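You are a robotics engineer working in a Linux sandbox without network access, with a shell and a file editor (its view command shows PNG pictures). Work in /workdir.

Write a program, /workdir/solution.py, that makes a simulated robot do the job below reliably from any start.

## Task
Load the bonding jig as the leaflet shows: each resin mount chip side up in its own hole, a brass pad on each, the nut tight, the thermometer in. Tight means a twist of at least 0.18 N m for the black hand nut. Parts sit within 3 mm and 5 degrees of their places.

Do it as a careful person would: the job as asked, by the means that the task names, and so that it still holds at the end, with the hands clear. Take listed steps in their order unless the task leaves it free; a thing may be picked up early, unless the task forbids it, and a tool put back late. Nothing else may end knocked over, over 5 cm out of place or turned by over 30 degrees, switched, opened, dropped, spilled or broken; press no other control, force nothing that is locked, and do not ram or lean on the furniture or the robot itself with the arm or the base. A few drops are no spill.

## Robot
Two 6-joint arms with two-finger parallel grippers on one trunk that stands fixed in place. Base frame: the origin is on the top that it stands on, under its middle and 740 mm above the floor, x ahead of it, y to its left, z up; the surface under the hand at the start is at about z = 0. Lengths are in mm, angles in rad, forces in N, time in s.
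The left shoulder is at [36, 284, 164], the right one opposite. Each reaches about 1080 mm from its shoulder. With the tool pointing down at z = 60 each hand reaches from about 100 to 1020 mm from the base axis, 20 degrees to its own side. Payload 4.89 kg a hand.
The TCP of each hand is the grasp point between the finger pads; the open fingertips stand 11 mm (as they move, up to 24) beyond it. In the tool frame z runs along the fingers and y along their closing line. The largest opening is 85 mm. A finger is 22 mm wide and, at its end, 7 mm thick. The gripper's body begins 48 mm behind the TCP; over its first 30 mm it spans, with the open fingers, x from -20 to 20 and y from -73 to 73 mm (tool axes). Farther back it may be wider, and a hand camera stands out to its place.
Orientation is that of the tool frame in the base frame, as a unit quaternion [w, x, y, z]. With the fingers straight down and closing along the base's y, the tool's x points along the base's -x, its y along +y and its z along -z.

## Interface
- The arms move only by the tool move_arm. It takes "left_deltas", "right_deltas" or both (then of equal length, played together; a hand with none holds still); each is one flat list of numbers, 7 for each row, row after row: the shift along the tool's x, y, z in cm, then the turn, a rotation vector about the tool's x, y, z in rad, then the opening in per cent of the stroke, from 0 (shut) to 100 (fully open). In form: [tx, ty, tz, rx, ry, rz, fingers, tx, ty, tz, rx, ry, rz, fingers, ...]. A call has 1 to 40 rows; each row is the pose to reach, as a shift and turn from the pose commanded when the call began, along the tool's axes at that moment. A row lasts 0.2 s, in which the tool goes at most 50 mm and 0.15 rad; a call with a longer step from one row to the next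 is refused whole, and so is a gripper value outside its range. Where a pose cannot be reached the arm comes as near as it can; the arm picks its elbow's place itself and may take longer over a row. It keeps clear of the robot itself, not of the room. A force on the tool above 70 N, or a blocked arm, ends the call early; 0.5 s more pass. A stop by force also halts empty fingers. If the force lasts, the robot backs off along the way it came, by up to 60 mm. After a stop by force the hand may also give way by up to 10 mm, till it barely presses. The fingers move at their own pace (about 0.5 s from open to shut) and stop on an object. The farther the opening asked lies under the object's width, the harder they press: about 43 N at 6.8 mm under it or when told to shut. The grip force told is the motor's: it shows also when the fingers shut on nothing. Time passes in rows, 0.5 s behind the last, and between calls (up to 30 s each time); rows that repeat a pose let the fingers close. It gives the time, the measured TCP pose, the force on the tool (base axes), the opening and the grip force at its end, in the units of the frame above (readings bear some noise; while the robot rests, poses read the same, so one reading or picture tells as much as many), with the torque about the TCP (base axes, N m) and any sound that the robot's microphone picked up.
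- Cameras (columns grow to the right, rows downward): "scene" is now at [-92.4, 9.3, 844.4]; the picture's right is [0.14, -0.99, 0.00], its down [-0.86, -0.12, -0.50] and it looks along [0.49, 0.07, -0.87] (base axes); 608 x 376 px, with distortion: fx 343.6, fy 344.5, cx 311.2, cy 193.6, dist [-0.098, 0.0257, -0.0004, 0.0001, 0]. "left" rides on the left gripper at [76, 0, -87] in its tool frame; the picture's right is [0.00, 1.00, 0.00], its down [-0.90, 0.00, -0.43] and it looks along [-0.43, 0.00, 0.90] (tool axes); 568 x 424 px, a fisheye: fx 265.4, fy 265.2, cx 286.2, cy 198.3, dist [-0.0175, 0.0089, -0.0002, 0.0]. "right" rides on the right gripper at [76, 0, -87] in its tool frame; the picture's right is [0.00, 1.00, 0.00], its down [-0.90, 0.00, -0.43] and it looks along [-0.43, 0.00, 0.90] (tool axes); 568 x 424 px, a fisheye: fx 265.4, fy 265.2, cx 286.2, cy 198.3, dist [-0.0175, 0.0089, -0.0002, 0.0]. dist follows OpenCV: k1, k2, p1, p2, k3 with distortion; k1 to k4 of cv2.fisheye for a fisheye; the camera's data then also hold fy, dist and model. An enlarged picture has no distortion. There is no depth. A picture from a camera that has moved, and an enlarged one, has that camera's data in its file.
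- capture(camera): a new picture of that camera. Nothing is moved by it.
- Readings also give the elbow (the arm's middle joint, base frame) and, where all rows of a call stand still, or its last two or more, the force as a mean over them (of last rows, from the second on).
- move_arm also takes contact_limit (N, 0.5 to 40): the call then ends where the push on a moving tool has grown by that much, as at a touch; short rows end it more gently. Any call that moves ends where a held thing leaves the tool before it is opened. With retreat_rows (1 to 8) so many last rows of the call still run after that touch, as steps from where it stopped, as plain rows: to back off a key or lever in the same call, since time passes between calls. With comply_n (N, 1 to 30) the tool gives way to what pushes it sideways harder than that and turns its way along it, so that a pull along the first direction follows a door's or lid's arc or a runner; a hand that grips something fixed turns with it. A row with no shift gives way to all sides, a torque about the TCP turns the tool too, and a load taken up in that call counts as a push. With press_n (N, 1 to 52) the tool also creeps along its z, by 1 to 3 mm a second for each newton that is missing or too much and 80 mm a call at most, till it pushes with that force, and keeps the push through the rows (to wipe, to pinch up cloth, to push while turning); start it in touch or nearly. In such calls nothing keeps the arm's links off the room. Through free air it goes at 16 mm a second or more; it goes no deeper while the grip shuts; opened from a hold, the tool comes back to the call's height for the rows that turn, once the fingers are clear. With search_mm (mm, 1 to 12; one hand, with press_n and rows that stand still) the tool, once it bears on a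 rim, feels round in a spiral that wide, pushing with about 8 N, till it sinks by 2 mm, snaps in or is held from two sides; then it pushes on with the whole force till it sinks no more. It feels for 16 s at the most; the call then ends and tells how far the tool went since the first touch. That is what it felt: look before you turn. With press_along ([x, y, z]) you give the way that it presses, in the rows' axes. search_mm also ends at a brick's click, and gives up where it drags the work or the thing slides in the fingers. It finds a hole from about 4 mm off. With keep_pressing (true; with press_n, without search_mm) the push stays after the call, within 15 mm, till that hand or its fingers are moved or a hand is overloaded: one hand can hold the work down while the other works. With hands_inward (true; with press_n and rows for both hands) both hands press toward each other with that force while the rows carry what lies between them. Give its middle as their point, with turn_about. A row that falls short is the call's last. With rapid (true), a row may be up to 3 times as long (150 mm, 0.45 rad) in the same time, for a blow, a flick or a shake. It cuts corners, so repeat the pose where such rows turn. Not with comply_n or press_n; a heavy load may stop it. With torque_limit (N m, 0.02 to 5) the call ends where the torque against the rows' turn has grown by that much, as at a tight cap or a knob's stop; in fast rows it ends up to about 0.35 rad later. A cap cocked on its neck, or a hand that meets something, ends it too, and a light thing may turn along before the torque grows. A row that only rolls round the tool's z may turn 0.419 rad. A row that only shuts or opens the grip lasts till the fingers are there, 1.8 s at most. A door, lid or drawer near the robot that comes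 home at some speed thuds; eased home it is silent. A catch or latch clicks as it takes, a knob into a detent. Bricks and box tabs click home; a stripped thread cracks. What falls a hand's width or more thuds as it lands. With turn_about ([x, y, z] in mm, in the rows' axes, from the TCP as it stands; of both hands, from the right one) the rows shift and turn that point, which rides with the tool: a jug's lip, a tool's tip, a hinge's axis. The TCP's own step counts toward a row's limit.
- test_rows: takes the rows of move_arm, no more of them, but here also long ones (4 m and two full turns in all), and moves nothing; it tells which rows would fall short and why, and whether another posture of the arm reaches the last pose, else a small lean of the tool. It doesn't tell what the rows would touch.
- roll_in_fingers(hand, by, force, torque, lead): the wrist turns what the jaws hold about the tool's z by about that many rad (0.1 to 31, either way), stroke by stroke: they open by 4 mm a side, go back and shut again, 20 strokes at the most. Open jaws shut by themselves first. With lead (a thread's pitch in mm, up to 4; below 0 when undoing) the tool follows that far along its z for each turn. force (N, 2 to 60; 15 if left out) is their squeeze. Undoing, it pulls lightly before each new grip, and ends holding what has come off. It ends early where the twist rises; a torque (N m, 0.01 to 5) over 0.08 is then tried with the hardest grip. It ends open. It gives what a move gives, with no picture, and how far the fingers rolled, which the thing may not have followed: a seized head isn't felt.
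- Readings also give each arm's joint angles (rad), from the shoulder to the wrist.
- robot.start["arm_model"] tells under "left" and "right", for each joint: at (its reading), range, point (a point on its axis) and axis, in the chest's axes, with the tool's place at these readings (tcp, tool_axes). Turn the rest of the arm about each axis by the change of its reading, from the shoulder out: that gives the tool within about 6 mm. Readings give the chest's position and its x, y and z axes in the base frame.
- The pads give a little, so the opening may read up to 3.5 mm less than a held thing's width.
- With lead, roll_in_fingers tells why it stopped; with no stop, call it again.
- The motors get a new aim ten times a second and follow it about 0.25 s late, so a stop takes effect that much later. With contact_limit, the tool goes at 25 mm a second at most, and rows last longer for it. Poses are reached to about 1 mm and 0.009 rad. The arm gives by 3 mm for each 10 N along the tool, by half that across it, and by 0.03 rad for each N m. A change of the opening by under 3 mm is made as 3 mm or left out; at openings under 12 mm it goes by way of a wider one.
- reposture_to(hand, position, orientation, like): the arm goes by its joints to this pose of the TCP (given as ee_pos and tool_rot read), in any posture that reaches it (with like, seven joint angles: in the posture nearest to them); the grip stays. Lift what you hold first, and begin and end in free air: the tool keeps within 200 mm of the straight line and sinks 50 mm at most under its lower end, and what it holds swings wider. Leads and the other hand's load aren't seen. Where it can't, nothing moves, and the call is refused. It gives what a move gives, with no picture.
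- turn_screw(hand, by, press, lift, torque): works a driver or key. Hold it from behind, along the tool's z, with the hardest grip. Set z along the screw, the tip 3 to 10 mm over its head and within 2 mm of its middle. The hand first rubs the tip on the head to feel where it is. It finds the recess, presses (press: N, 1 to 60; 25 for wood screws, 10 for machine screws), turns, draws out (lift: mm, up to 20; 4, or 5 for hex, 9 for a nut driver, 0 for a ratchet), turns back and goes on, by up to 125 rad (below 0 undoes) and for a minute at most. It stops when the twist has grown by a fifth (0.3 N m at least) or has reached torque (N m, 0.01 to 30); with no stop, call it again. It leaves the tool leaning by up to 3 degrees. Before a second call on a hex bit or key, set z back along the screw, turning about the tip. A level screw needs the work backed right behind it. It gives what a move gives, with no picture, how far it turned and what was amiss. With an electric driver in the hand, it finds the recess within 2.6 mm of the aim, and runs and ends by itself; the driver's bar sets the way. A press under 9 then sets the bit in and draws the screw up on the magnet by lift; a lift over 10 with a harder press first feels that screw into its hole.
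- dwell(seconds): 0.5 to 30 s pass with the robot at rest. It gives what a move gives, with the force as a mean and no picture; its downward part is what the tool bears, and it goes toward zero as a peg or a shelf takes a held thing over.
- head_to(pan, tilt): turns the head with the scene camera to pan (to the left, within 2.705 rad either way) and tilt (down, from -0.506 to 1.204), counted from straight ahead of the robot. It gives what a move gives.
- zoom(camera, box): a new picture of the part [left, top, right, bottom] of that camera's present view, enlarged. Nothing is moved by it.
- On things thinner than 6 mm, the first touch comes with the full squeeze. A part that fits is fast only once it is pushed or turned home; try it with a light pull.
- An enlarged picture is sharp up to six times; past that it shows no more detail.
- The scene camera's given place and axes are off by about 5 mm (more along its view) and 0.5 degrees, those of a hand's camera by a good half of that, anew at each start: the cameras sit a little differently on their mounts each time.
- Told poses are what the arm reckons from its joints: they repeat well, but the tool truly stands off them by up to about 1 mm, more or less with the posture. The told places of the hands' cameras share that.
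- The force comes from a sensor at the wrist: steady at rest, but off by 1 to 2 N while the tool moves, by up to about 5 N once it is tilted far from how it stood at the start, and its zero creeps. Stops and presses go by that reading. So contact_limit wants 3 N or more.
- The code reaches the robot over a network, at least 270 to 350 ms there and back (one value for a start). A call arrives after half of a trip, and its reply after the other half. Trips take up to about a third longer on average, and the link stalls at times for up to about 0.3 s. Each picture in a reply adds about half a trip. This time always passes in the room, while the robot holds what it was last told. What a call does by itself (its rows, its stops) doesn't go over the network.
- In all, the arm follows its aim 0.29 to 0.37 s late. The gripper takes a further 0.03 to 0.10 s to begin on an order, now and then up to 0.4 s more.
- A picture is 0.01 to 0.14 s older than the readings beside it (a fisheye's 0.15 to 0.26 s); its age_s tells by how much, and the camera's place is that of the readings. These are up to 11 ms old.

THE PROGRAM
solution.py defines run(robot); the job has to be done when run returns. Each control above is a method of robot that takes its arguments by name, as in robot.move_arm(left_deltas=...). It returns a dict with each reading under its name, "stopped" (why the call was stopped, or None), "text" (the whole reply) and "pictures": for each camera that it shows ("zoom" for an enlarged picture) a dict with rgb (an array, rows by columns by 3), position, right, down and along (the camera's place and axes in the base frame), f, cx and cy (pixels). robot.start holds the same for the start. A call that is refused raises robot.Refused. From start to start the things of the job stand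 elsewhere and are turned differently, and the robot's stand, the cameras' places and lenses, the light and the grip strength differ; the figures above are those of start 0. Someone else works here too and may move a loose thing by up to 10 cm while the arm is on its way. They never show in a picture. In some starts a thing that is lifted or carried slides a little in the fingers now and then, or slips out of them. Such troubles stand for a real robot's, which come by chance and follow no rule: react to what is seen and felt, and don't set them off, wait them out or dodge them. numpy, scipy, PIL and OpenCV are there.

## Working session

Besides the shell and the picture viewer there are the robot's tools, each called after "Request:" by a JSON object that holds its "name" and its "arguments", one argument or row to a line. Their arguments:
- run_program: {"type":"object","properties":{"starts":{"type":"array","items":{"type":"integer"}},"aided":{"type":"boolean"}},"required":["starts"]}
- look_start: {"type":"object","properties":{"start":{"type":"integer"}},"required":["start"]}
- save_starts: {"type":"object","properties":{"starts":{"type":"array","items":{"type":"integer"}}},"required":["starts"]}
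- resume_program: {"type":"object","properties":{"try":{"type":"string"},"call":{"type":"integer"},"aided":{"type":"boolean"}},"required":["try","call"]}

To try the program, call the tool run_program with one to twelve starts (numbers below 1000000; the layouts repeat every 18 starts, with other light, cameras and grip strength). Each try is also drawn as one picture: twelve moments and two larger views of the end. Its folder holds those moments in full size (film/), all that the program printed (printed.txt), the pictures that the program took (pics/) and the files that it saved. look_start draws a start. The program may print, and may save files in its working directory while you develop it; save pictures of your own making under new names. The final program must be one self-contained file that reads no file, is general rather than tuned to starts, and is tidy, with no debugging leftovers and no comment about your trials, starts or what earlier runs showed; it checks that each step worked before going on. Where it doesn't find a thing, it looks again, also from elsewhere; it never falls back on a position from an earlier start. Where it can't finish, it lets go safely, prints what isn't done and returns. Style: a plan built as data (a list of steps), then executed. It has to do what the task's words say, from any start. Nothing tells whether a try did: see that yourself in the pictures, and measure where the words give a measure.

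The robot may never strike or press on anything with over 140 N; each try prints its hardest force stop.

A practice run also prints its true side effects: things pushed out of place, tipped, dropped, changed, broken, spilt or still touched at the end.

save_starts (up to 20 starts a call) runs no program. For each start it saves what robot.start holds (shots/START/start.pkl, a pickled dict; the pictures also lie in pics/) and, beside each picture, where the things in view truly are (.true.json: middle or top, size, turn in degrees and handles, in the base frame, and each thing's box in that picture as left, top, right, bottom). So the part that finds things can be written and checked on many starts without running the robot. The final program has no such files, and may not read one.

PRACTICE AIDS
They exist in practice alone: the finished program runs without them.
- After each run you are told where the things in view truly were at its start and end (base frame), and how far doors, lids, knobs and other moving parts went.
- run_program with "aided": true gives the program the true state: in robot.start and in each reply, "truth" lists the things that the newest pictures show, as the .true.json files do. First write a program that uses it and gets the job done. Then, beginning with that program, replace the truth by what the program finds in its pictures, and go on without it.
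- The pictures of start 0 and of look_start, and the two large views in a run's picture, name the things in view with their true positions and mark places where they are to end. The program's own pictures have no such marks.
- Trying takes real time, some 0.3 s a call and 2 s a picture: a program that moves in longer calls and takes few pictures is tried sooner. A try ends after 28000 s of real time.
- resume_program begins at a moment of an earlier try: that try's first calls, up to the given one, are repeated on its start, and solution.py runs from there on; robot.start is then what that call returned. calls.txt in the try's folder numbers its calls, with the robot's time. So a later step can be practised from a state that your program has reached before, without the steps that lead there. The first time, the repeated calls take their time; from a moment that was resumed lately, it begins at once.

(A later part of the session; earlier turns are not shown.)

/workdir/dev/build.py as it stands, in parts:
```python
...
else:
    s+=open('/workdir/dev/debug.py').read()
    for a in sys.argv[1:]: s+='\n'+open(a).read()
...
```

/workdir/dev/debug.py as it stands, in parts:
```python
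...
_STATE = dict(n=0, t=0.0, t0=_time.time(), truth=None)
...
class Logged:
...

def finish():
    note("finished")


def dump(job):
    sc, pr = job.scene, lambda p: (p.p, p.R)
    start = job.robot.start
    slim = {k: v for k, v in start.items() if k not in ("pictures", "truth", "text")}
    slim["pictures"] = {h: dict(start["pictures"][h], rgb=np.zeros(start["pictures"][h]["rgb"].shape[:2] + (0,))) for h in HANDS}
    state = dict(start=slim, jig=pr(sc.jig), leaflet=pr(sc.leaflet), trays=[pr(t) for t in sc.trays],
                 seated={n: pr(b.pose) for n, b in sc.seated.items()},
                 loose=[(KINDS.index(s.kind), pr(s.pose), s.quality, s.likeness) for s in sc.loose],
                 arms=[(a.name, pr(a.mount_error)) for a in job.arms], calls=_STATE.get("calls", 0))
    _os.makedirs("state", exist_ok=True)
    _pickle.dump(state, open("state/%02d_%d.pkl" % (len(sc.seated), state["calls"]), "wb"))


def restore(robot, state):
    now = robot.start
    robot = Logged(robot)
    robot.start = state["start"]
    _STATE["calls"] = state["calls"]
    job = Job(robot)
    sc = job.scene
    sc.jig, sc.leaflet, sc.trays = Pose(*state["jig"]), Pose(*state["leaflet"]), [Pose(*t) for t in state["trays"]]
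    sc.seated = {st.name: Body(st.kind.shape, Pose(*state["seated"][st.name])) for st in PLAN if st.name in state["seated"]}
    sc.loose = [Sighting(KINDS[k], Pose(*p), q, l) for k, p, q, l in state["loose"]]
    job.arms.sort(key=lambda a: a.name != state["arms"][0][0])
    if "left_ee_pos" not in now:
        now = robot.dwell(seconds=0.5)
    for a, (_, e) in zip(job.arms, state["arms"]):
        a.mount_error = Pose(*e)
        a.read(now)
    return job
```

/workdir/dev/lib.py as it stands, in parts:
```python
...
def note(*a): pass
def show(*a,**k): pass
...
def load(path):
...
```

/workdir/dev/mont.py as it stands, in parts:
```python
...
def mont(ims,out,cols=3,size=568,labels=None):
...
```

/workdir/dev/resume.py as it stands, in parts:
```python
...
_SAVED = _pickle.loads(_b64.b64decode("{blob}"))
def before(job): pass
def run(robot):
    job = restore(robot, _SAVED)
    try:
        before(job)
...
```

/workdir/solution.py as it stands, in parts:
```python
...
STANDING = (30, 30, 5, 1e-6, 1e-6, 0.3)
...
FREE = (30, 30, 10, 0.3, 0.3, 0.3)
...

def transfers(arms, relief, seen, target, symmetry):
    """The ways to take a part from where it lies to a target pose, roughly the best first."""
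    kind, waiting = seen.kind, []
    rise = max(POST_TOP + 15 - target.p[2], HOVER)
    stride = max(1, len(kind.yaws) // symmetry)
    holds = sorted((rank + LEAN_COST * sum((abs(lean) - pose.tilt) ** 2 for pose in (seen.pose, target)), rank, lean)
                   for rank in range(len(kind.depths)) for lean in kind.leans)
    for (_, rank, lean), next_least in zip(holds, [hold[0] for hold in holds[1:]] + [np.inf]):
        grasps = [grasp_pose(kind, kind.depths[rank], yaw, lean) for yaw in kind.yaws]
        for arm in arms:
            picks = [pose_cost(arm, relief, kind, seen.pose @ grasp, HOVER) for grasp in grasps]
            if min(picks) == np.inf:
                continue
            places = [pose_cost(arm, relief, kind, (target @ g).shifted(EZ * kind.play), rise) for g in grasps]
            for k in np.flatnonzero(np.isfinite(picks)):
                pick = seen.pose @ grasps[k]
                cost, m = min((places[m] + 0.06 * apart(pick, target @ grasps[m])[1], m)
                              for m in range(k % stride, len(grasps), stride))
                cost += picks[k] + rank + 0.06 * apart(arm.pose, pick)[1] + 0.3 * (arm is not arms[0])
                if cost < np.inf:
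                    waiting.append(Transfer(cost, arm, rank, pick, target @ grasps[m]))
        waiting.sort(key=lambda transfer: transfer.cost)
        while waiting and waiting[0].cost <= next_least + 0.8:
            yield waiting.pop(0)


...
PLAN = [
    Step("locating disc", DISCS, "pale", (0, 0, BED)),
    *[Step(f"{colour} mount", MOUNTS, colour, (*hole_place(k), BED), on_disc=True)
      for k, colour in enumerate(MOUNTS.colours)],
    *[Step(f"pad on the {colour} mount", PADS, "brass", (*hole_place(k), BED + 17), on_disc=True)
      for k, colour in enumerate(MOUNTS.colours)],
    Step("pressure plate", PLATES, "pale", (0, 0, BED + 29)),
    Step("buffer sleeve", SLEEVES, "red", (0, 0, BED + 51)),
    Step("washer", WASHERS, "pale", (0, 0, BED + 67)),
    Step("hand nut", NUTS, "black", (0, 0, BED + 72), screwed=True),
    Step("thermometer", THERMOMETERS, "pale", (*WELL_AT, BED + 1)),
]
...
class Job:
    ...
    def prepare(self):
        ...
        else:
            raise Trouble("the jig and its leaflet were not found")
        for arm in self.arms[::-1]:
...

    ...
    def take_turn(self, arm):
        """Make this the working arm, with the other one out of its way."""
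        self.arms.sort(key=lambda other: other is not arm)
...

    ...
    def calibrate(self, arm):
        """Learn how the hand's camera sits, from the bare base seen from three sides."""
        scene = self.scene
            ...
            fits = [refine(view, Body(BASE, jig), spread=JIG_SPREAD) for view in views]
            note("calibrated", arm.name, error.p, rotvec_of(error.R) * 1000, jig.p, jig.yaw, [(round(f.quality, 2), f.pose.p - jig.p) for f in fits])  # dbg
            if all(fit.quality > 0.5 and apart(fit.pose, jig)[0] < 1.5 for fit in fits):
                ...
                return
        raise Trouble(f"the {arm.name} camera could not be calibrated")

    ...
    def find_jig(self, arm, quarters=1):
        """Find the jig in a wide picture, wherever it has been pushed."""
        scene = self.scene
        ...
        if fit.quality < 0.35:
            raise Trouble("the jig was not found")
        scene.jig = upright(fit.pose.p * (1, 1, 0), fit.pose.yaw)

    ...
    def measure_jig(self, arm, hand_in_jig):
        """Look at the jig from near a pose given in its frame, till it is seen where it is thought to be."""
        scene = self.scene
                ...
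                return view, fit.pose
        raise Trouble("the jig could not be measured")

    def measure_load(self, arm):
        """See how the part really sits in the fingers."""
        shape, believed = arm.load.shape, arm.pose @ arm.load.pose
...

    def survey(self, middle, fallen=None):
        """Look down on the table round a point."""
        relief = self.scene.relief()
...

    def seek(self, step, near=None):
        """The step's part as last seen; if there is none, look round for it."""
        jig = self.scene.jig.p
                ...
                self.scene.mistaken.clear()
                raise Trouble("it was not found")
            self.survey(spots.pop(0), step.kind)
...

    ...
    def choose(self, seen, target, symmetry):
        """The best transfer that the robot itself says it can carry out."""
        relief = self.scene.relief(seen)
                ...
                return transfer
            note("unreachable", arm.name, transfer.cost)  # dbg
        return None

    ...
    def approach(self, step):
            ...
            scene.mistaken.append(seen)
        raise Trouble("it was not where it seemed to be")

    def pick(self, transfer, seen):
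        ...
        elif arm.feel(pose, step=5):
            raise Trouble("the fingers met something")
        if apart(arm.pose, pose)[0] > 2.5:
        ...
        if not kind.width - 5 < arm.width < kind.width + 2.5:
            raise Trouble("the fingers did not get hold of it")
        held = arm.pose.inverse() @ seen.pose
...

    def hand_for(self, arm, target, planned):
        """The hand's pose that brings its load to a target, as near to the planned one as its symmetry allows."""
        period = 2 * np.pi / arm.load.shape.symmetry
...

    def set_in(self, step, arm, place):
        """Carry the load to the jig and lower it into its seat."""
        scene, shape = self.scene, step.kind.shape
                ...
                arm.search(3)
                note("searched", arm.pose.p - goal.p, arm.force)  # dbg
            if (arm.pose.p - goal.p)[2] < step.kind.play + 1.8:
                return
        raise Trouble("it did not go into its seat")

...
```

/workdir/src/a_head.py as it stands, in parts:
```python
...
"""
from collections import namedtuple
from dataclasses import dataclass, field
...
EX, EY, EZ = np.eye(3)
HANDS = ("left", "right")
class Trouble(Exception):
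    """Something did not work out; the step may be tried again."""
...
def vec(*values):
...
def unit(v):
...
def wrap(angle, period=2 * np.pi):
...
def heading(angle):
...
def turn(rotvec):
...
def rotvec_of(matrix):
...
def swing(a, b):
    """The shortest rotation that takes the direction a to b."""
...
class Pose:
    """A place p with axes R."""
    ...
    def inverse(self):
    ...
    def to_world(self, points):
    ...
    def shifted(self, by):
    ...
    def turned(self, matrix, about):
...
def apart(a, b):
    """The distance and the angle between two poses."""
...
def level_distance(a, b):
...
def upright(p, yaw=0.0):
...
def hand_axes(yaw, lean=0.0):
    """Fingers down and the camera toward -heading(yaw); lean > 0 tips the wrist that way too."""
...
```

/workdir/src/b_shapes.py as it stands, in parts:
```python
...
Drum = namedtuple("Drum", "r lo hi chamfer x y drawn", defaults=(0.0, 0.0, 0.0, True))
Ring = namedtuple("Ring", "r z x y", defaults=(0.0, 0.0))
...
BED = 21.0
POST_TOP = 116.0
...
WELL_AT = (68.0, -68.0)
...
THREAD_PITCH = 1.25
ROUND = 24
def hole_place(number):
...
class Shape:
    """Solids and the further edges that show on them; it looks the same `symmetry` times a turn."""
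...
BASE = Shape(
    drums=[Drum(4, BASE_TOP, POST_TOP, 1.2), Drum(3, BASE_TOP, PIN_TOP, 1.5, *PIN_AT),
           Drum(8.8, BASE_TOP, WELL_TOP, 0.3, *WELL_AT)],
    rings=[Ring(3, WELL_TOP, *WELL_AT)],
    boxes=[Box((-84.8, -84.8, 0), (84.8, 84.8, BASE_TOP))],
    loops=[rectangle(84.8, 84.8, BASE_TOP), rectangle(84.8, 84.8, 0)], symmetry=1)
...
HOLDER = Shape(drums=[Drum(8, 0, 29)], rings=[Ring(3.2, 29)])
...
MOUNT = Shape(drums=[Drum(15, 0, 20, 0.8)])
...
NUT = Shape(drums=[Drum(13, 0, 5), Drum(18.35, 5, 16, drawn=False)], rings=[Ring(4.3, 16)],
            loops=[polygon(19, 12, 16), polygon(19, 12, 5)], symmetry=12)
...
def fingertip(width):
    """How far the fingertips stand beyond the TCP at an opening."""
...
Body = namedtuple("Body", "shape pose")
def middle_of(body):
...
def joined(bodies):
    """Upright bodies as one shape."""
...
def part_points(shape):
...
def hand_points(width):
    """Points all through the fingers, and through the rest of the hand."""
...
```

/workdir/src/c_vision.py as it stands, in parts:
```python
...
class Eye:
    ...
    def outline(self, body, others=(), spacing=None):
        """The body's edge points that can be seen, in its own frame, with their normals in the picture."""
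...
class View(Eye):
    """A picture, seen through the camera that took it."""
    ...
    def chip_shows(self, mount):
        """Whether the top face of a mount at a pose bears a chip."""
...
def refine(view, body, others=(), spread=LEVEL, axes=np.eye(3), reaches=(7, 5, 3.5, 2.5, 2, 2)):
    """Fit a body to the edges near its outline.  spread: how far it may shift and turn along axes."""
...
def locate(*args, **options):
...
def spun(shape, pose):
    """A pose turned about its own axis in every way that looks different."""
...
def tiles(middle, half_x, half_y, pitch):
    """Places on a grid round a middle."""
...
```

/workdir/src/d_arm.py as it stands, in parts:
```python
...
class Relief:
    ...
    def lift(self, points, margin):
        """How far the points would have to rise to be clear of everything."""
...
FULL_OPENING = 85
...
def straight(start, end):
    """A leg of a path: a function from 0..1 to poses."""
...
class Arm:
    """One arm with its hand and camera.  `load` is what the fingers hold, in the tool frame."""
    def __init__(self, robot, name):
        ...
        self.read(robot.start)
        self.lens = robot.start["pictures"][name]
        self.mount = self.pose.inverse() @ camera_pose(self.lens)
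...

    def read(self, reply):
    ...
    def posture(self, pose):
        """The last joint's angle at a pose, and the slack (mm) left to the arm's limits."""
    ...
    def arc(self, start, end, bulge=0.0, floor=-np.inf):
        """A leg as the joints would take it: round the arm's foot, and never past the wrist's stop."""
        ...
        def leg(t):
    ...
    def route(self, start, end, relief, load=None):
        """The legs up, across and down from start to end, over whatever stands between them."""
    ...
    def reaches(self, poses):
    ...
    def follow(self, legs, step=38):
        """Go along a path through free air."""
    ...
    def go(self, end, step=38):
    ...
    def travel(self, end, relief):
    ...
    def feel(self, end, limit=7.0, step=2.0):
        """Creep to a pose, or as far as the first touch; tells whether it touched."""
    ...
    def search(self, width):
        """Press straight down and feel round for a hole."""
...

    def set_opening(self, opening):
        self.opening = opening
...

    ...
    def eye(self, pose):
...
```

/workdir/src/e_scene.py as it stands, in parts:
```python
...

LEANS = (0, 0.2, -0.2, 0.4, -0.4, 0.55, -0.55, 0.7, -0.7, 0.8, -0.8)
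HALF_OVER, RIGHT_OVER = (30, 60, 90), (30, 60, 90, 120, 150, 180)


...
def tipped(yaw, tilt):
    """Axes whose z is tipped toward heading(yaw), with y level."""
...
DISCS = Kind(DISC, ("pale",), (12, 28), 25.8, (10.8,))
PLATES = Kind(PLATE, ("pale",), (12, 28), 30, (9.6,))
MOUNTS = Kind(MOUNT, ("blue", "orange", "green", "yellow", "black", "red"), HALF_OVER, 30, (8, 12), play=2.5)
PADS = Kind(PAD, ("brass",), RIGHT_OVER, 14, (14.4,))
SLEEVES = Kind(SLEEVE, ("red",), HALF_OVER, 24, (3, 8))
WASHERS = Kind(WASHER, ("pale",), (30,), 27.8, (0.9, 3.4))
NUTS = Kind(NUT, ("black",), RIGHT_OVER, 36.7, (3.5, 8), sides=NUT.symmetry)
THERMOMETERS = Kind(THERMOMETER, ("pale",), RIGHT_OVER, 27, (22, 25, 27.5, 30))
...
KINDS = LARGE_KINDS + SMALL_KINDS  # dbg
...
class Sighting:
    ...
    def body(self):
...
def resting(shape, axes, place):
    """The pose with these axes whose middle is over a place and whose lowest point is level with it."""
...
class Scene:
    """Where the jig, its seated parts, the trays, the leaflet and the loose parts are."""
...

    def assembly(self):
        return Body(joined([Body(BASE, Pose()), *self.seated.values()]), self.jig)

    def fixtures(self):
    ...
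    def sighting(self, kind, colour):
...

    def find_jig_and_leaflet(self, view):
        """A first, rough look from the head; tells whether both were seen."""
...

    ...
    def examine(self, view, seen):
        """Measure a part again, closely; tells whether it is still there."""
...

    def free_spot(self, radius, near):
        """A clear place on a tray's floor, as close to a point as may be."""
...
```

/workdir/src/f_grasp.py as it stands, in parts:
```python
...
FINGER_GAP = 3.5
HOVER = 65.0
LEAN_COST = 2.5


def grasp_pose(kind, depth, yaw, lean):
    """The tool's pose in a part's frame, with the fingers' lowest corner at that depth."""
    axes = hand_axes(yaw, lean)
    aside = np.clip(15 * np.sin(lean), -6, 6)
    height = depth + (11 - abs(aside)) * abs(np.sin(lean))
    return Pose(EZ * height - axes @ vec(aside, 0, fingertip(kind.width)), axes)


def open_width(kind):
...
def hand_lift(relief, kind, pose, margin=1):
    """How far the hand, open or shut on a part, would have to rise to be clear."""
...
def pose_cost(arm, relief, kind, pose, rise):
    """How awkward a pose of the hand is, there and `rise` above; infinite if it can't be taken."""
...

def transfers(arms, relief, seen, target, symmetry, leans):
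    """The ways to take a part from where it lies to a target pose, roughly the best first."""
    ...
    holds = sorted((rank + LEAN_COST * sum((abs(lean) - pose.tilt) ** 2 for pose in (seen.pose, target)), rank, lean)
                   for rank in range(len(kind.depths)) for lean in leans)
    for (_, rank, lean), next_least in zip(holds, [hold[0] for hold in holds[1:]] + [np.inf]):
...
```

```bash
cd /workdir && python - <<'E'
p='src/f_grasp.py';s=open(p).read()
s=s.replace('def transfers(arms, relief, seen, target, symmetry, leans):','def transfers(arms, relief, seen, target, symmetry):')
s=s.replace("for lean in leans)","for lean in LEANS)")
s=s.replace("LEAN_COST = 2.5\n","LEANS = (0, 0.2, -0.2, 0.4, -0.4, 0.55, -0.55, 0.7, -0.7, 0.8, -0.8)\nLEAN_COST = 2.5\n")
s=s.replace("    aside = np.clip(15 * np.sin(lean), -6, 6)\n","    aside = np.sign(lean) * min(15 * abs(np.sin(lean)), 6, 1.4 * kind.shape.radius - 15.5)\n")
open(p,'w').write(s)
p='src/e_scene.py';s=open(p).read()
s=s.replace("LEANS = (0, 0.2, -0.2, 0.4, -0.4, 0.55, -0.55, 0.7, -0.7, 0.8, -0.8)\n","")
s=s.replace("HALF_OVER, 30, (8, 12), play=2.5)","HALF_OVER, 30, (6.5, 11), play=3.5)")
s=s.replace("24, (3, 8))","24, (3.8, 8))").replace("36.7, (3.5, 8), sides","36.7, (3.8, 8), play=1.5, sides")
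s=s.replace('''    def assembly(self):
        return Body(joined([Body(BASE, Pose()), *self.seated.values()]), self.jig)
''','''    def stack(self, without=None):
        """The seated parts as one body."""
        return Body(joined(body for name, body in self.seated.items() if name != without), self.jig)

    def assembly(self):
        return Body(joined([Body(BASE, Pose()), *self.seated.values()]), self.jig)
''')
s=s.replace('''    def free_spot(''','''    def confirm(self, view, name, kind, colour):
        """Whether a picture shows a part where it is noted as seated."""
        shape, seat = kind.shape, self.jig @ self.seated[name].pose
        others = [Body(BASE, self.jig), self.stack(without=name)]
        fit = locate(view, shape, spun(shape, seat) if shape is NUT else [seat], 3, others, (2, 2, 3, 0.1, 0.1, 0.1))
        off = fit.pose.p - seat.p
        note("confirm", off, np.degrees(fit.pose.tilt), fit.quality, fit.count)  # dbg
        show("confirm", view, [Body(shape, fit.pose)], others)  # dbg
        if fit.quality < 0.35 or np.hypot(*off[:2]) > 2.8 or abs(off[2]) > 2.5 or fit.pose.tilt > 0.075:
            return False
        if kind is MOUNTS:
            likeness = view.likeness(Body(shape, fit.pose), others)
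            return view.chip_shows(fit.pose) and likeness[colour] > 0.3 * max(likeness[c] for c in kind.colours)
        return True

    def free_spot(''')
open(p,'w').write(s)
p='src/a_head.py';s=open(p).read()
s=s.replace("from collections import namedtuple","from collections import Counter, namedtuple")
open(p,'w').write(s)
p='src/d_arm.py';s=open(p).read()
s=s.replace('''    def set_opening(self''','''    def roll(self, torque):
        """Screw on what lies between the fingers for a while; tells whether it came tight."""
        reply = self.read(self.robot.roll_in_fingers(hand=self.name, by=31, torque=torque, lead=THREAD_PITCH))
        note("roll", self.pose.p, self.width, self.force, reply["fingers rolled"], reply["strokes"])  # dbg
        if reply["stopped"] and "rose to the torque" not in reply["stopped"]:
            raise Trouble(reply["stopped"])
        return bool(reply["stopped"])

    def set_opening(self''')
open(p,'w').write(s)
E
cat > src/g_job.py <<'E'


# ---------------------------------------------------------------------------------------------
# The job

@dataclass(eq=False)
class Step:
    """What to do (a method of Job) with which part, and where it is then, in the jig's frame."""
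    action: str
    part: str
    kind: Kind
    colour: str
    seat: tuple

    def __str__(self):
        return f"{self.action} the {self.part}"


PLAN = [
    Step("place", "locating disc", DISCS, "pale", (0, 0, BED)),
    *[Step("place", f"{colour} mount", MOUNTS, colour, (*hole_place(k), BED))
      for k, colour in enumerate(MOUNTS.colours)],
    *[Step("place", f"pad on the {colour} mount", PADS, "brass", (*hole_place(k), BED + 17))
      for k, colour in enumerate(MOUNTS.colours)],
    Step("place", "pressure plate", PLATES, "pale", (0, 0, BED + 29)),
    Step("place", "buffer sleeve", SLEEVES, "red", (0, 0, BED + 51)),
    Step("place", "washer", WASHERS, "pale", (0, 0, BED + 67)),
    Step("place", "hand nut", NUTS, "black", (0, 0, BED + 80)),
    Step("tighten", "hand nut", NUTS, "black", (0, 0, BED + 72)),
    Step("place", "thermometer", THERMOMETERS, "pale", (*WELL_AT, BED + 2.3)),
]
TRIES = 8
TWIST = 0.3
SEAT_TOLERANCE = 1.6
JIG_SPREAD = (30, 30, 1.5, 0.003, 0.003, 0.3)
# Where to look for a part, from the jig's middle, with y toward the part's own tray.
LOOKOUTS = ((0, 255), (30, 400), (-110, 130), (0, 0), (0, -255), (-110, -130), (30, -400))


class Job:
    """Carries out steps.  arms[0] is the working arm, and `held` the part that it last picked up."""

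    def __init__(self, robot):
        self.robot = robot
        self.scene = Scene()
        self.arms = [Arm(robot, name) for name in HANDS]
        self.done = []
        self.held = self.trouble_at = None

    @property
    def arm(self):
        return self.arms[0]

    def execute(self, plan):
        """Do the first step that isn't done, again and again; returns the steps that are left."""
        tries = Counter()
        while (left := [step for step in plan if step not in self.done]) and tries[left[0]] < TRIES:
            step = left[0]
            note("==", step)  # dbg
            try:
                tries[step] += 1
                if self.trouble_at is not None:
                    self.recover(step)
                if not self.scene.jig:
                    self.prepare()
                    dump(self)  # dbg
                if [s for s in plan if s not in self.done] == left:
                    getattr(self, step.action)(step)
                    dump(self)  # dbg
            except (Trouble, self.robot.Refused) as trouble:
                print(f"While trying to {step}: {trouble}")
                note("TROUBLE", trouble, self.arm.pose.p)  # dbg
                self.trouble_at = self.arm.pose.p * (1, 1, 0)
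        return left

    # -- Getting ready

    def prepare(self):
        for arm in self.arms:
            arm.go(Pose((*arm.pose.p[:2], max(arm.pose.p[2], 420)), arm.pose.R))
        for arm in self.arms:
            arm.follow([arm.arc(arm.pose, self.parking(arm))])
        for look in (None, (0, 1.05), (0.4, 1.0), (-0.4, 1.0)):
            if look:
                self.robot.head_to(pan=look[0], tilt=look[1])
            if self.scene.find_jig_and_leaflet(View(self.robot.capture(camera="scene")["pictures"]["scene"])):
                break
        else:
            raise Trouble("the jig and its leaflet were not found")
        for arm in self.arms[::-1]:
            self.take_turn(arm)
            self.calibrate()
            self.survey(self.scene.jig.p + arm.side * 255 * EY)

    @staticmethod
    def parking(arm):
        return Pose(arm.foot * (1, 1, 0) + (500, 50 * arm.side, 440), hand_axes(0))

    def take_turn(self, arm):
        """Make this the working arm, with the other one out of its way."""
        if arm is not self.arm:
            self.park()
            self.arms.reverse()

    def park(self):
        if apart(self.arm.pose, self.parking(self.arm))[0] > 20:
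            self.arm.travel(self.parking(self.arm), self.scene.relief())

    def calibrate(self):
        """Learn how the hand's camera sits, from the bare base seen from three sides."""
        arm, scene = self.arm, self.scene
        for _ in range(3):
            views = []
            for yaw in (-2.1, 0, 2.1):
                arm.travel(Pose(scene.jig.p + 205 * EZ, hand_axes(yaw - 0.6 * arm.side)), scene.relief())
                if not views:
                    self.find_jig(quarters=4)
                views.append(arm.look(scene.jig.p + 30 * EZ, 130))
            error, jig = calibrate(views, scene.jig)
            fits = [refine(view, Body(BASE, jig), spread=JIG_SPREAD) for view in views]
            note("calibrated", arm.name, error.p, rotvec_of(error.R) * 1000, jig.p, jig.yaw, [(round(f.quality, 2), f.pose.p - jig.p) for f in fits])  # dbg
            if all(fit.quality > 0.5 and apart(fit.pose, jig)[0] < 1.5 for fit in fits):
                arm.mount_error, scene.jig = error, jig
                return
        raise Trouble(f"the {arm.name} camera could not be calibrated")

    # -- Looking

    def find_jig(self, quarters=1):
        """Find the jig in a wide picture, wherever it has been pushed."""
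        scene = self.scene
        view, shape = self.arm.look(scene.jig.p, 300), scene.assembly().shape
        guesses = [upright(p, scene.jig.yaw + 0.1 * k) for p in tiles(scene.jig.p, 110, 110, 55) for k in range(-3, 4)]
        rough = locate(view, shape, guesses, 40, spread=STANDING).pose
        fit = max((refine(view, Body(shape, rough @ upright((0, 0, 0), k * np.pi / 2)), spread=STANDING)
                   for k in range(quarters)), key=lambda fit: fit.quality)
        note("find_jig", fit.pose.p, fit.pose.yaw, fit.quality)  # dbg
        show("findjig", view, [Body(shape, fit.pose)])  # dbg
        if fit.quality < 0.35:
            raise Trouble("the jig was not found")
        scene.jig = upright(fit.pose.p * (1, 1, 0), fit.pose.yaw)

    def vantage(self, relief, start, body):
        """The hand's pose near start from which its camera sees most of a body."""
        def worth(pose):
            if arm.posture(pose)[1] < 0 or relief.lift(pose.to_world(points), 12) > -10:
                return -np.inf
            return np.log(len(arm.eye(pose).outline(body, spacing=6)[0]) + 1) - 0.004 * apart(pose, start)[0]

        arm = self.arm
        points = arm.points(arm.load)
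        shifts = [0 * EX, 60 * EZ] + [r * heading(a) for r in (60, 120) for a in np.arange(8) * np.pi / 4]
        return max((start.shifted(shift) for shift in shifts), key=worth)

    def measure_jig(self, hand):
        """Look at the jig from near a pose given in its frame, till it is seen where it is thought to be."""
        arm, scene = self.arm, self.scene
        for _ in range(4):
            relief, believed = scene.relief(), scene.jig
            arm.travel(self.vantage(relief, believed @ hand, scene.assembly()), relief)
            view = arm.look(believed.p + 35 * EZ, 125)
            fit = locate(view, BASE, [believed], 10, [scene.stack()], JIG_SPREAD)
            note("jig", fit.pose.p, fit.pose.yaw, rotvec_of(swing(EZ, fit.pose.axis)) * 1000, fit.quality, fit.count)  # dbg
            show("jig", view, [Body(BASE, fit.pose)], [scene.stack()])  # dbg
            if fit.quality < 0.5:
                arm.travel(Pose(believed.p + 260 * EZ, arm.pose.R), relief)
                self.find_jig()
                continue
            scene.jig = upright(fit.pose.p * (1, 1, 0), fit.pose.yaw)
            if level_distance(fit.pose.p, believed.p) < 3:
                return view, fit.pose
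        raise Trouble("the jig could not be measured")

    def measure_load(self):
        """See how the part really sits in the fingers."""
        arm = self.arm
        shape, believed = arm.load.shape, arm.pose @ arm.load.pose
        view = arm.look(middle_of(Body(shape, believed)), 1.1 * shape.radius + 22)
        view.blockers.pop()
        x, y, z = arm.pose.R.T
        pinch = arm.pose.p + z * (fingertip(arm.width) - 5)
        guesses = [believed.turned(turn(y * angle), pinch) for angle in (0, -0.12, 0.12, -0.3, 0.3, -0.5, 0.5)]
        fit = locate(view, shape, guesses, 15, spread=(4, 1, 4, 0.02, 0.2, 0.05), axes=arm.pose.R, plane=(x, z))
        held = arm.pose.inverse() @ fit.pose
        note("load", held.p - arm.load.pose.p, np.degrees(rotvec_of(held.R @ arm.load.pose.R.T)), fit.quality, fit.count, arm.width)  # dbg
        show("load", view, [Body(shape, fit.pose)])  # dbg
        if fit.quality < 0.35:
            raise Trouble("it could not be made out in the fingers")
        arm.load = Body(shape, held)
        if shape is MOUNT and fit.pose.axis @ unit(view.camera.p - fit.pose.p) > 0.4 and not view.chip_shows(fit.pose):
            raise Trouble("its chip is not on top")

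    def survey(self, middle):
        """Look down on the table round a point."""
        scene, relief = self.scene, self.scene.relief()
        options = [(abs(yaw) + lean + level_distance(middle, arm.foot) / 200, arm,
                    Pose(middle * (1, 1, 0) + 20 * heading(yaw) + 290 * EZ, hand_axes(yaw, lean)))
                   for arm in self.arms for yaw in np.arange(-5, 7) * np.pi / 6 for lean in (0, 0.3)]
        for _, arm, pose in sorted(options, key=lambda option: option[0]):
            if arm.posture(pose)[1] > 0 and relief.lift(pose.to_world(arm.points()), 12) < -10:
                self.take_turn(arm)
                arm.travel(pose, relief)
                scene.survey(arm.look, middle, on_jig=level_distance(middle, scene.jig.p) < 170)
                note("survey", middle, [(KINDS.index(s.kind), s.colour, s.pose.p.round(), round(np.degrees(s.pose.tilt)), round(s.merit, 2)) for s in scene.loose])  # dbg
                return

    def seek(self, step):
        """The step's part as last seen; if there is none, look round for it."""
        side = 1 if step.kind in (DISCS, MOUNTS, THERMOMETERS) else -1
        lookouts = iter(LOOKOUTS)
        while not (seen := self.scene.sighting(step.kind, step.colour)):
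            if not (lookout := next(lookouts, None)):
                raise Trouble("it was not found")
            self.survey(self.scene.jig.p + vec(*lookout, 0) * (1, side, 1))
        return seen

    def check(self, step, looks=(None, 0, 1.6, -1.6)):
        """Note a step as done if a picture, from here or from some side, shows its part in its seat."""
        scene, shape = self.scene, step.kind.shape
        scene.seated[step.part] = Body(shape, Pose(step.seat))
        self.done = [other for other in self.done if other is not step]
        try:
            for yaw in looks:
                if yaw is not None:
                    self.measure_jig(Pose((*step.seat[:2], POST_TOP + 60), hand_axes(yaw)))
                view = self.arm.look(scene.jig.to_world(middle_of(scene.seated[step.part])), shape.radius + 25)
                if scene.confirm(view, step.part, step.kind, step.colour):
                    self.done.append(step)
                    return True
            return False
        finally:
            if all(other.part != step.part for other in self.done):
                del scene.seated[step.part]

    # -- Handling

    def choose(self, seen, target, symmetry):
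        """The best transfer that the robot itself says it can carry out."""
        relief = self.scene.relief(seen)
        for transfer in islice(transfers(list(self.arms), relief, seen, target, symmetry), 30):
            _, arm, _, pick, place = transfer
            over_pick, over_place = pick.shifted(EZ * HOVER), place.shifted(EZ * HOVER)
            try:
                legs = [*arm.route(arm.pose, over_pick, relief), straight(over_pick, pick),
                        *arm.route(pick, over_place, relief), straight(over_place, place)]
            except Trouble:
                continue
            self.take_turn(arm)
            counts = (1, 12, 1, 1, 1, 12, 1, 1)
            if arm.reaches([leg(k / count) for leg, count in zip(legs, counts) for k in range(1, count + 1)]):
                note("transfer", arm.name, "cost", transfer.cost, "rank", transfer.rank, "lean", np.pi - pick.tilt, np.pi - place.tilt, "roll", arm.posture(pick), arm.posture(place))  # dbg
                return transfer
            note("unreachable", arm.name, transfer.cost)  # dbg
        return None

    def plan_transfer(self, step, seen):
        """How to bring a part to its seat or, where that can't be done in one go, to a better rest first."""
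        scene, shape = self.scene, seen.kind.shape
        direct = self.choose(seen, scene.jig @ Pose(step.seat), shape.symmetry)
        if direct and not (seen.kind is WASHERS and direct.rank):
            return direct, None
        spot = scene.free_spot(shape.radius, seen.middle if direct else (seen.middle + scene.jig.p) / 2)
        on_side = [tipped(k * np.pi / 2, np.pi / 2) for k in range(4)] if seen.pose.tilt > 0.5 else []
        for axes in on_side if seen.kind is THERMOMETERS and on_side else [np.eye(3)] + on_side:
            rest = resting(shape, axes, spot)
            if aside := self.choose(seen, rest, ROUND):
                return aside, rest
        scene.loose.remove(seen)
        raise Trouble("there is no way to take hold of it")

    def approach(self, step):
        """Bring a hand over the step's part, and measure the part afresh."""
        for _ in range(4):
            seen = self.seek(step)
            transfer, _ = self.plan_transfer(step, seen)
            self.arm.travel(transfer.pick.shifted(EZ * HOVER), self.scene.relief())
            if self.scene.examine(self.arm.look(seen.middle, seen.kind.shape.radius + 30), seen):
                return seen
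            self.survey(seen.middle)
        raise Trouble("it was not where it seemed to be")

    def pick(self, seen, transfer):
        arm, kind, pose = self.arm, seen.kind, transfer.pick
        arm.opening = open_width(kind)
        relief = self.scene.relief()
        above = max(relief.lift(pose.to_world(hand_points(round(kind.width))[0]), 8), 0) + 8
        arm.travel(pose.shifted(EZ * HOVER), relief)
        arm.go(pose.shifted(EZ * above))
        if kind is WASHERS:
            if arm.feel(pose.shifted(-5 * EZ), limit=5, step=1.2):
                arm.go(arm.pose.shifted(EZ * (fingertip(kind.width) - fingertip(arm.width) + 0.3)))
        else:
            arm.feel(pose, step=5)
        if apart(arm.pose, pose)[0] > 3:
            raise Trouble("the fingers met something")
        arm.set_opening(0)
        note("grip", arm.width, arm.pose.p - pose.p, arm.force)  # dbg
        if not kind.width - 4 < arm.width < kind.width + 2.5:
            raise Trouble("the fingers did not get hold of it")
        held = arm.pose.inverse() @ seen.pose
        arm.load = Body(kind.shape, held.shifted(-EY * held.to_world(EZ * kind.depths[0])[1]))
        self.scene.loose.remove(seen)
        self.held = seen
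        if kind is THERMOMETERS:
            arm.go(arm.pose.shifted(EZ * (HOLDER.height + 5)))

    def hand_for(self, target, planned):
        """The hand's pose that brings its load to a target, as near to the planned one as its symmetry allows."""
        shape, held = self.arm.load
        spin = (target.inverse() @ planned @ held).yaw
        if shape.symmetry < NUT.symmetry:
            spin -= wrap(spin, 2 * np.pi / shape.symmetry)
        return target @ upright((0, 0, 0), spin) @ held.inverse()

    def find_seat(self, step, place):
        """Where a step's seat is now, seen from above a pose of the hand (in the jig's frame)."""
        view, jig = self.measure_jig(place.shifted(EZ * (POST_TOP + 15 - step.seat[2])))
        if step.kind in (MOUNTS, PADS):
            disc = refine(view, Body(self.scene.stack().shape, jig), [Body(BASE, jig)], (0.7, 0.7, 1e-4, 1e-6, 1e-6, 0.01))
            note("guide", disc.pose.to_world(vec(*step.seat)) - jig.to_world(vec(*step.seat)), disc.quality, disc.count)  # dbg
            jig = disc.pose if disc.quality > 0.4 else jig
        return upright(jig.to_world(vec(*step.seat)), jig.yaw)

    def set_in(self, step, place):
        """Carry the load to the jig and lower it into its seat."""
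        arm, scene, kind = self.arm, self.scene, step.kind
        place = scene.jig.inverse() @ place
        for _ in range(3):
            seat = self.find_seat(step, place)
            self.measure_load()
            relief, goal = scene.relief(), self.hand_for(seat, scene.jig @ place)
            if hand_lift(relief, kind, goal.shifted(EZ * kind.play), 0) > 2 or arm.posture(goal)[1] < -5:
                raise Trouble("it sits badly in the fingers")
            entry = relief.lift(seat.to_world(part_points(kind.shape)), 4)
            arm.travel(goal.shifted(EZ * (entry + 25)), relief)
            arm.go(goal.shifted(EZ * (entry + 10)))
            touched = arm.feel(goal.shifted(-6 * EZ), step=3 if entry > 20 else 2)
            note("lowered", touched, arm.pose.p - goal.p, arm.force, "entry", entry)  # dbg
            if (arm.pose.p - goal.p)[2] > kind.play + SEAT_TOLERANCE:
                arm.search(3)
                note("searched", arm.pose.p - goal.p, arm.force)  # dbg
            if -3 < (arm.pose.p - goal.p)[2] < kind.play + SEAT_TOLERANCE:
                return
        raise Trouble("it did not go into its seat")

    def let_go(self, opening):
        """Open the fingers that far and draw the hand straight up, till it is clear."""
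        arm = self.arm
        arm.load = None
        arm.set_opening(min(opening, FULL_OPENING))
        rise = self.scene.relief().lift(arm.pose.to_world(arm.points()), 6)
        arm.go(arm.pose.shifted(EZ * max(rise + 8, 45)))
        arm.opening = FULL_OPENING

    def set_down(self, goal):
        """Put the load down on a tray, with the hand at about that pose."""
        arm = self.arm
        arm.travel(goal.shifted(20 * EZ), self.scene.relief())
        arm.feel(goal.shifted(-8 * EZ), limit=5)
        self.held.pose = arm.pose @ arm.load.pose
        self.scene.loose.append(self.held)
        self.let_go(open_width(self.held.kind))

    def put_back(self):
        """Get rid of a load safely: set it down upright if the hand can, else as it hangs."""
        arm, relief = self.arm, self.scene.relief()
        shape, held = arm.load
        spot = self.scene.free_spot(shape.radius, arm.pose.p)
        goals = [resting(shape, turn(EZ * yaw) @ axes, spot) @ held.inverse()
                 for axes in (np.eye(3), arm.pose.R @ held.R) for yaw in np.arange(12) * np.pi / 6]
        costs = [pose_cost(arm, relief, self.held.kind, goal.shifted(2 * EZ), HOVER) + 0.1 * apart(arm.pose, goal)[1]
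                 + 5 * (goal @ held).tilt for goal in goals]
        self.set_down(goals[np.argmin(costs)])

    def make_safe(self):
        """Empty the working hand and take it out from between things."""
        if self.arm.load:
            self.put_back()
        elif self.scene.jig:
            self.let_go(self.arm.width + 2 * FINGER_GAP)

    def recover(self, step):
        """After a trouble: see that what could have been knocked still sits, and what lies round there."""
        self.make_safe()
        if self.scene.jig:
            if level_distance(self.trouble_at, self.scene.jig.p) < 170:
                self.measure_jig(Pose(EZ * (POST_TOP + 70), hand_axes(0)))
                exposed = [other for other in self.done if other.kind is PADS and step.kind in (PADS, PLATES)]
                for other in exposed:
                    self.check(other)
            self.survey(self.trouble_at)
        self.trouble_at = None

    # -- The steps

    def place(self, step):
        """Fetch a part and set it into its seat; a part that lies awkwardly is only laid better."""
        seen = self.approach(step)
        transfer, rest = self.plan_transfer(step, seen)
        self.pick(seen, transfer)
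        if rest:
            return self.set_down(self.hand_for(rest, transfer.place))
        self.set_in(step, transfer.place)
        self.let_go(open_width(step.kind))
        if not self.check(step):
            raise Trouble("it does not sit in its seat")

    def tighten(self, step):
        """Run the nut down its thread and turn it till the wrist feels the twist."""
        arm, scene = self.arm, self.scene
        grip = min((Pose(step.seat) @ grasp_pose(NUTS, 6, yaw, 0) for yaw in np.arange(12) * np.pi / 6),
                   key=lambda pose: pose_cost(arm, scene.relief(), NUTS, (scene.jig @ pose).shifted(HOVER * EZ), 0))
        grip = self.measure_jig(grip.shifted(HOVER * EZ))[1] @ grip
        grip = Pose(grip.p, swing(grip.axis, -EZ) @ grip.R)
        arm.opening = open_width(NUTS) + 6
        arm.travel(grip.shifted(45 * EZ), scene.relief())
        arm.go(grip.shifted(25 * EZ))
        if arm.feel(grip, step=5):
            raise Trouble("the fingers met something")
        tight = any(arm.roll(TWIST) for _ in range(5))
        self.let_go(arm.opening)
        if not (tight and self.check(step)):
            raise Trouble("it did not come down tight")


def run(robot):
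    robot = Logged(robot)  # dbg
    job = Job(robot)
    left = job.execute(PLAN)
    try:
        if left:
            job.make_safe()
        if job.scene.jig:
            job.park()
    except (Trouble, robot.Refused) as trouble:
        print(f"While clearing the hands: {trouble}")
    print("Not done: " + "; ".join(map(str, left)) if left else "The jig is loaded.")
    finish()  # dbg
E
python - <<'E'
p='/workdir/dev/debug.py';s=open(p).read()
s=s.replace('''calls=_STATE.get("calls", 0))
    _os''','''calls=_STATE.get("calls", 0), done=[PLAN.index(s) for s in job.done])
    _os''')
s=s.replace('(len(sc.seated), state["calls"])','(len(job.done), state["calls"])')
s=s.replace('''    sc.seated = {st.name: Body(st.kind.shape, Pose(*state["seated"][st.name])) for st in PLAN if st.name in state["seated"]}
''','''    job.done = [PLAN[k] for k in state["done"]]
    sc.seated = {st.part: Body(st.kind.shape, Pose(st.seat)) for st in job.done}
''')
open(p,'w').write(s)
p='/workdir/dev/resume.py';s=open(p).read()
a=s.index("    try:\n        before(job)");b=s.index("    finish()")
s=s[:a]+'''    before(job)
    print("left:", [str(s) for s in job.execute(PLAN)])
    job.make_safe(); job.park()
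'''+s[b:]
open(p,'w').write(s)
E
cat > dev/x_survey.py <<'E'
def run(robot):
    robot = Logged(robot)
    job = Job(robot)
    job.prepare()
    dump(job)
    print(len(job.scene.loose), Counter(KINDS.index(s.kind) for s in job.scene.loose).most_common())
E
python dev/build.py dev/x_survey.py
cat > dev/t_dims3.py <<'E'
exec(open('/workdir/dev/lib.py').read())
for f,z in (('012_start0/dbg/010_examine',10),('012_start0/dbg/012_load',None),('012_start0/dbg/014_check',23.3)):
    v,b,o=load(f'runs/{f}.pkl')
    for r,face in ((13.5,12.05),(13.5,11.8),(13.4,11.7),(13.3,11.8)):
      for ch in (0.8,0.0,1.3):
        S=Shape(drums=[Drum(2.6, 0, 27.3), Drum(r, 27.3, 39.4, ch)], rings=[Ring(face, 39.4)])
        fit=refine(v,Body(S,b[0].pose),o,FREE);print(f[-9:],r,face,ch,fit.pose.p-b[0].pose.p,fit.pose.p[2].round(1),round(np.degrees(fit.pose.tilt),1),round(fit.quality,3))
for f in ('011_start0/dbg/013_examine','011_start0/dbg/015_load'):
    v,b,o=load(f'runs/{f}.pkl')
    for r,h,ch,hole in ((13.9,5,0,5.2),(13.75,5,0,5.2),(14,5,0.3,5.2),(14,5,.7,5.2),(13.75,5,0,5)):
        S=Shape(drums=[Drum(r,0,h,ch)],rings=[Ring(hole,h)])
        fit=refine(v,Body(S,b[0].pose),o,FREE);print(f[-9:],r,h,ch,hole,fit.pose.p-b[0].pose.p,round(np.degrees(fit.pose.tilt),1),round(fit.quality,3))
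E
python dev/t_dims3.py
```

```text
1703 lines
0_examine 13.5 12.05 0.8 [-0.14 -0.14  0.41] 7.0 2.5 0.563
0_examine 13.5 12.05 0.0 [-0.78  2.52 -1.36] 5.3 1.9 0.471
0_examine 13.5 12.05 1.3 [-2.2   1.77  2.74] 9.4 0.8 0.727
0_examine 13.5 11.8 0.8 [-1.91  3.46 -0.53] 6.1 4.1 0.522
0_examine 13.5 11.8 0.0 [-0.42  1.93 -0.66] 6.0 0.8 0.505
0_examine 13.5 11.8 1.3 [-2.09  1.78  2.26] 8.9 1.0 0.529
0_examine 13.4 11.7 0.8 [-2.32  3.46  0.62] 7.2 3.9 0.524
0_examine 13.4 11.7 0.0 [-1.31  3.46 -0.21] 6.4 3.4 0.52
0_examine 13.4 11.7 1.3 [-2.55  1.77  3.45] 10.1 0.9 0.53
0_examine 13.3 11.8 0.8 [-2.7   3.01  1.79] 8.4 3.2 0.518
0_examine 13.3 11.8 0.0 [-2.36  3.39  0.7 ] 7.3 3.8 0.526
0_examine 13.3 11.8 1.3 [-3.12  1.77  5.07] 11.7 0.6 0.674
/012_load 13.5 12.05 0.8 [ 0.09  0.51 -0.04] 133.8 2.7 0.649
/012_load 13.5 12.05 0.0 [ 0.15  0.63 -1.57] 132.3 3.3 0.474
/012_load 13.5 12.05 1.3 [ 1.02 -0.1  -1.03] 132.9 1.8 0.559
/012_load 13.5 11.8 0.8 [ 0.26  0.57 -0.02] 133.9 2.6 0.553
/012_load 13.5 11.8 0.0 [ 1.95 -0.15 -2.44] 131.4 1.6 0.492
/012_load 13.5 11.8 1.3 [0.02 0.58 0.51] 134.4 2.7 0.475
/012_load 13.4 11.7 0.8 [-0.15  0.54  0.61] 134.5 2.5 0.55
/012_load 13.4 11.7 0.0 [ 1.9  -0.14 -2.2 ] 131.7 1.8 0.51
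/012_load 13.4 11.7 1.3 [-0.31  0.57  1.11] 135.0 2.6 0.48
/012_load 13.3 11.8 0.8 [-0.75  0.54  1.36] 135.2 2.6 0.651
/012_load 13.3 11.8 0.0 [ 1.65 -0.16 -1.62] 132.3 1.9 0.545
/012_load 13.3 11.8 1.3 [ 0.12 -0.07  0.55] 134.4 1.8 0.519
014_check 13.5 12.05 0.8 [-1.04 -3.86 -1.61] 16.8 8.5 0.739
014_check 13.5 12.05 0.0 [ 0.41 -0.24 -2.94] 15.4 4.6 0.661
014_check 13.5 12.05 1.3 [-0.23 -3.77  0.09] 18.5 6.9 0.719
014_check 13.5 11.8 0.8 [ 0.23 -1.28 -3.11] 15.3 5.4 0.711
014_check 13.5 11.8 0.0 [-0.42 -5.82 -0.79] 17.6 9.1 0.605
014_check 13.5 11.8 1.3 [-0.17 -3.87  0.86] 19.2 6.7 0.697
014_check 13.4 11.7 0.8 [ 0.68 -1.27 -2.94] 15.4 4.7 0.712
014_check 13.4 11.7 0.0 [ 0.69 -0.98 -2.27] 16.1 4.5 0.623
014_check 13.4 11.7 1.3 [ 1.63 -1.39 -0.4 ] 18.0 2.6 0.699
014_check 13.3 11.8 0.8 [ 0.89 -1.29 -2.41] 16.0 4.1 0.746
014_check 13.3 11.8 0.0 [ 0.44 -0.16 -2.42] 16.0 4.3 0.671
014_check 13.3 11.8 1.3 [ 1.47 -1.06 -0.1 ] 18.3 2.2 0.726
3_examine 13.9 5 0 5.2 [ 0.25 -0.54 -1.89] 0.7 0.805
3_examine 13.75 5 0 5.2 [-0.16  0.19  0.02] 0.8 0.824
3_examine 14 5 0.3 5.2 [ 0.42 -0.86 -2.52] 0.8 0.777
3_examine 14 5 0.7 5.2 [ 0.31 -0.67 -1.71] 1.2 0.525
3_examine 13.75 5 0 5 [-0.12  0.04 -0.35] 0.3 0.736
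/015_load 13.9 5 0 5.2 [-0.   -0.    0.01] 1.7 0.702
/015_load 13.75 5 0 5.2 [-0.68  0.18  0.98] 1.5 0.702
/015_load 14 5 0.3 5.2 [ 0.87 -0.24 -1.05] 0.5 0.713
/015_load 14 5 0.7 5.2 [ 0.52 -0.15 -0.28] 0.2 0.615
/015_load 13.75 5 0 5 [-0.76  0.2   1.1 ] 1.5 0.664
```

```bash
cd /workdir && python - <<'E'
exec(open('/workdir/dev/lib.py').read())
a=load('runs/012_start0/dbg/010_examine.pkl')[0].rgb[200:450,175:425]
b=load('runs/012_start0/dbg/012_load.pkl')[0].rgb[170:470,135:435]
o=pickle.load(open('runs/009_start0/out.pkl','rb'));print([k for k in o])
mont([a,b],'/tmp/m.png',2,700)
E
```

```text
['base0', 'base1', 'base2', 'base3', 'base4', 'base5', 'base6', 'disc0', 'disc1', 'disc2', 'mount0', 'mount1', 'thermo0', 'thermo1', 'well0', 'plate0', 'plate1', 'plate2', 'pad0', 'pad1', 'nut0', 'nut1', 'sleeve0', 'sleeve1', 'washer0', 'washer1', 'tray0', 'rim0', 'rim1', 'reach']
```

View /tmp/m.png

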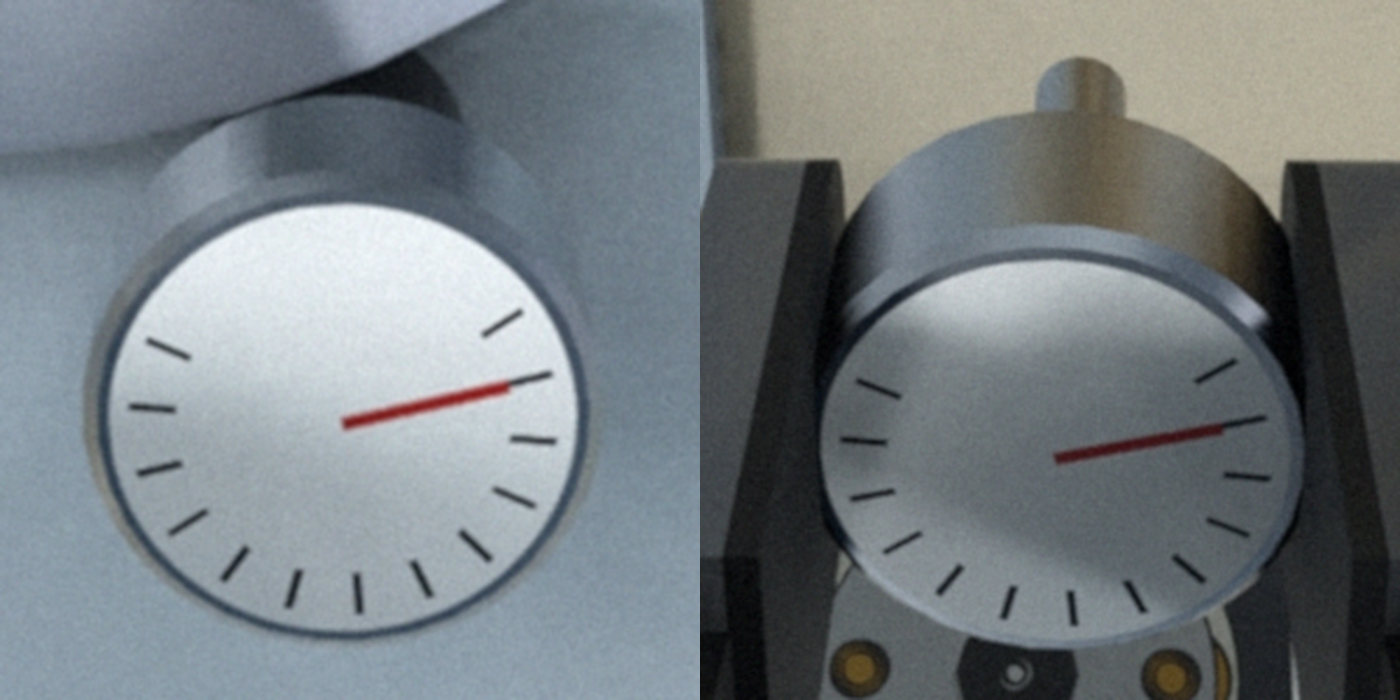

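```bash
cd /workdir && cat > dev/t_dims3.py <<'E'
exec(open('/workdir/dev/lib.py').read())
for f,z in (('012_start0/dbg/010_examine',10),('012_start0/dbg/012_load',None)):
    v,b,o=load(f'runs/{f}.pkl')
    for r,face,lo,rim,top in ((13.5,12.05,27.3,38.4,39.4),(13.5,12.0,27.3,38.3,39.4),(13.5,12.0,27,38,39.2),(13.45,12.0,27.5,38.2,39.4),(13.5,12.0,28,38,39.2),(13.5,12.0,27.3,38,39.4)):
        S=Shape(drums=[Drum(2.6, 0, lo), Drum(r, lo, rim),Drum(face,rim,top,drawn=False)], rings=[Ring(face, top)])
        fit=locate(v,S,[b[0].pose],3,o,FREE);print(f[-9:],r,face,lo,rim,top,fit.pose.p-b[0].pose.p,fit.pose.p[2].round(1),np.degrees(rotvec_of(swing(EZ,fit.pose.axis))),round(fit.quality,3))
E
python dev/t_dims3.py
```

```text
0_examine 13.5 12.05 27.3 38.4 39.4 [-2.09  1.8   3.28] 9.9 [0.28 0.25 0.  ] 0.656
0_examine 13.5 12.0 27.3 38.3 39.4 [-2.08  1.74  3.66] 10.3 [0.17 0.01 0.  ] 0.628
0_examine 13.5 12.0 27 38 39.2 [-2.03  1.73  3.78] 10.4 [ 0.16 -0.02  0.  ] 0.638
0_examine 13.45 12.0 27.5 38.2 39.4 [-2.66  1.76  3.99] 10.6 [0.21 0.63 0.  ] 0.671
0_examine 13.5 12.0 28 38 39.2 [-2.92  1.52  1.57] 8.2 [-0.12  2.24  0.  ] 0.51
0_examine 13.5 12.0 27.3 38 39.4 [-2.16  1.71  3.66] 10.3 [0.13 0.1  0.  ] 0.641
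/012_load 13.5 12.05 27.3 38.4 39.4 [-0.06  0.61  0.16] 134.0 [2.72 0.83 0.  ] 0.62
/012_load 13.5 12.0 27.3 38.3 39.4 [-0.04  0.6   0.34] 134.2 [2.72 0.63 0.  ] 0.61
/012_load 13.5 12.0 27 38 39.2 [0.13 0.59 0.54] 134.4 [2.74 0.41 0.  ] 0.599
/012_load 13.45 12.0 27.5 38.2 39.4 [ 0.15 -0.02  0.16] 134.0 [1.84 0.51 0.  ] 0.526
/012_load 13.5 12.0 28 38 39.2 [ 0.46 -0.07  0.13] 134.0 [1.79 0.33 0.  ] 0.497
/012_load 13.5 12.0 27.3 38 39.4 [0.04 0.   0.25] 134.1 [1.87 0.56 0.  ] 0.511
```

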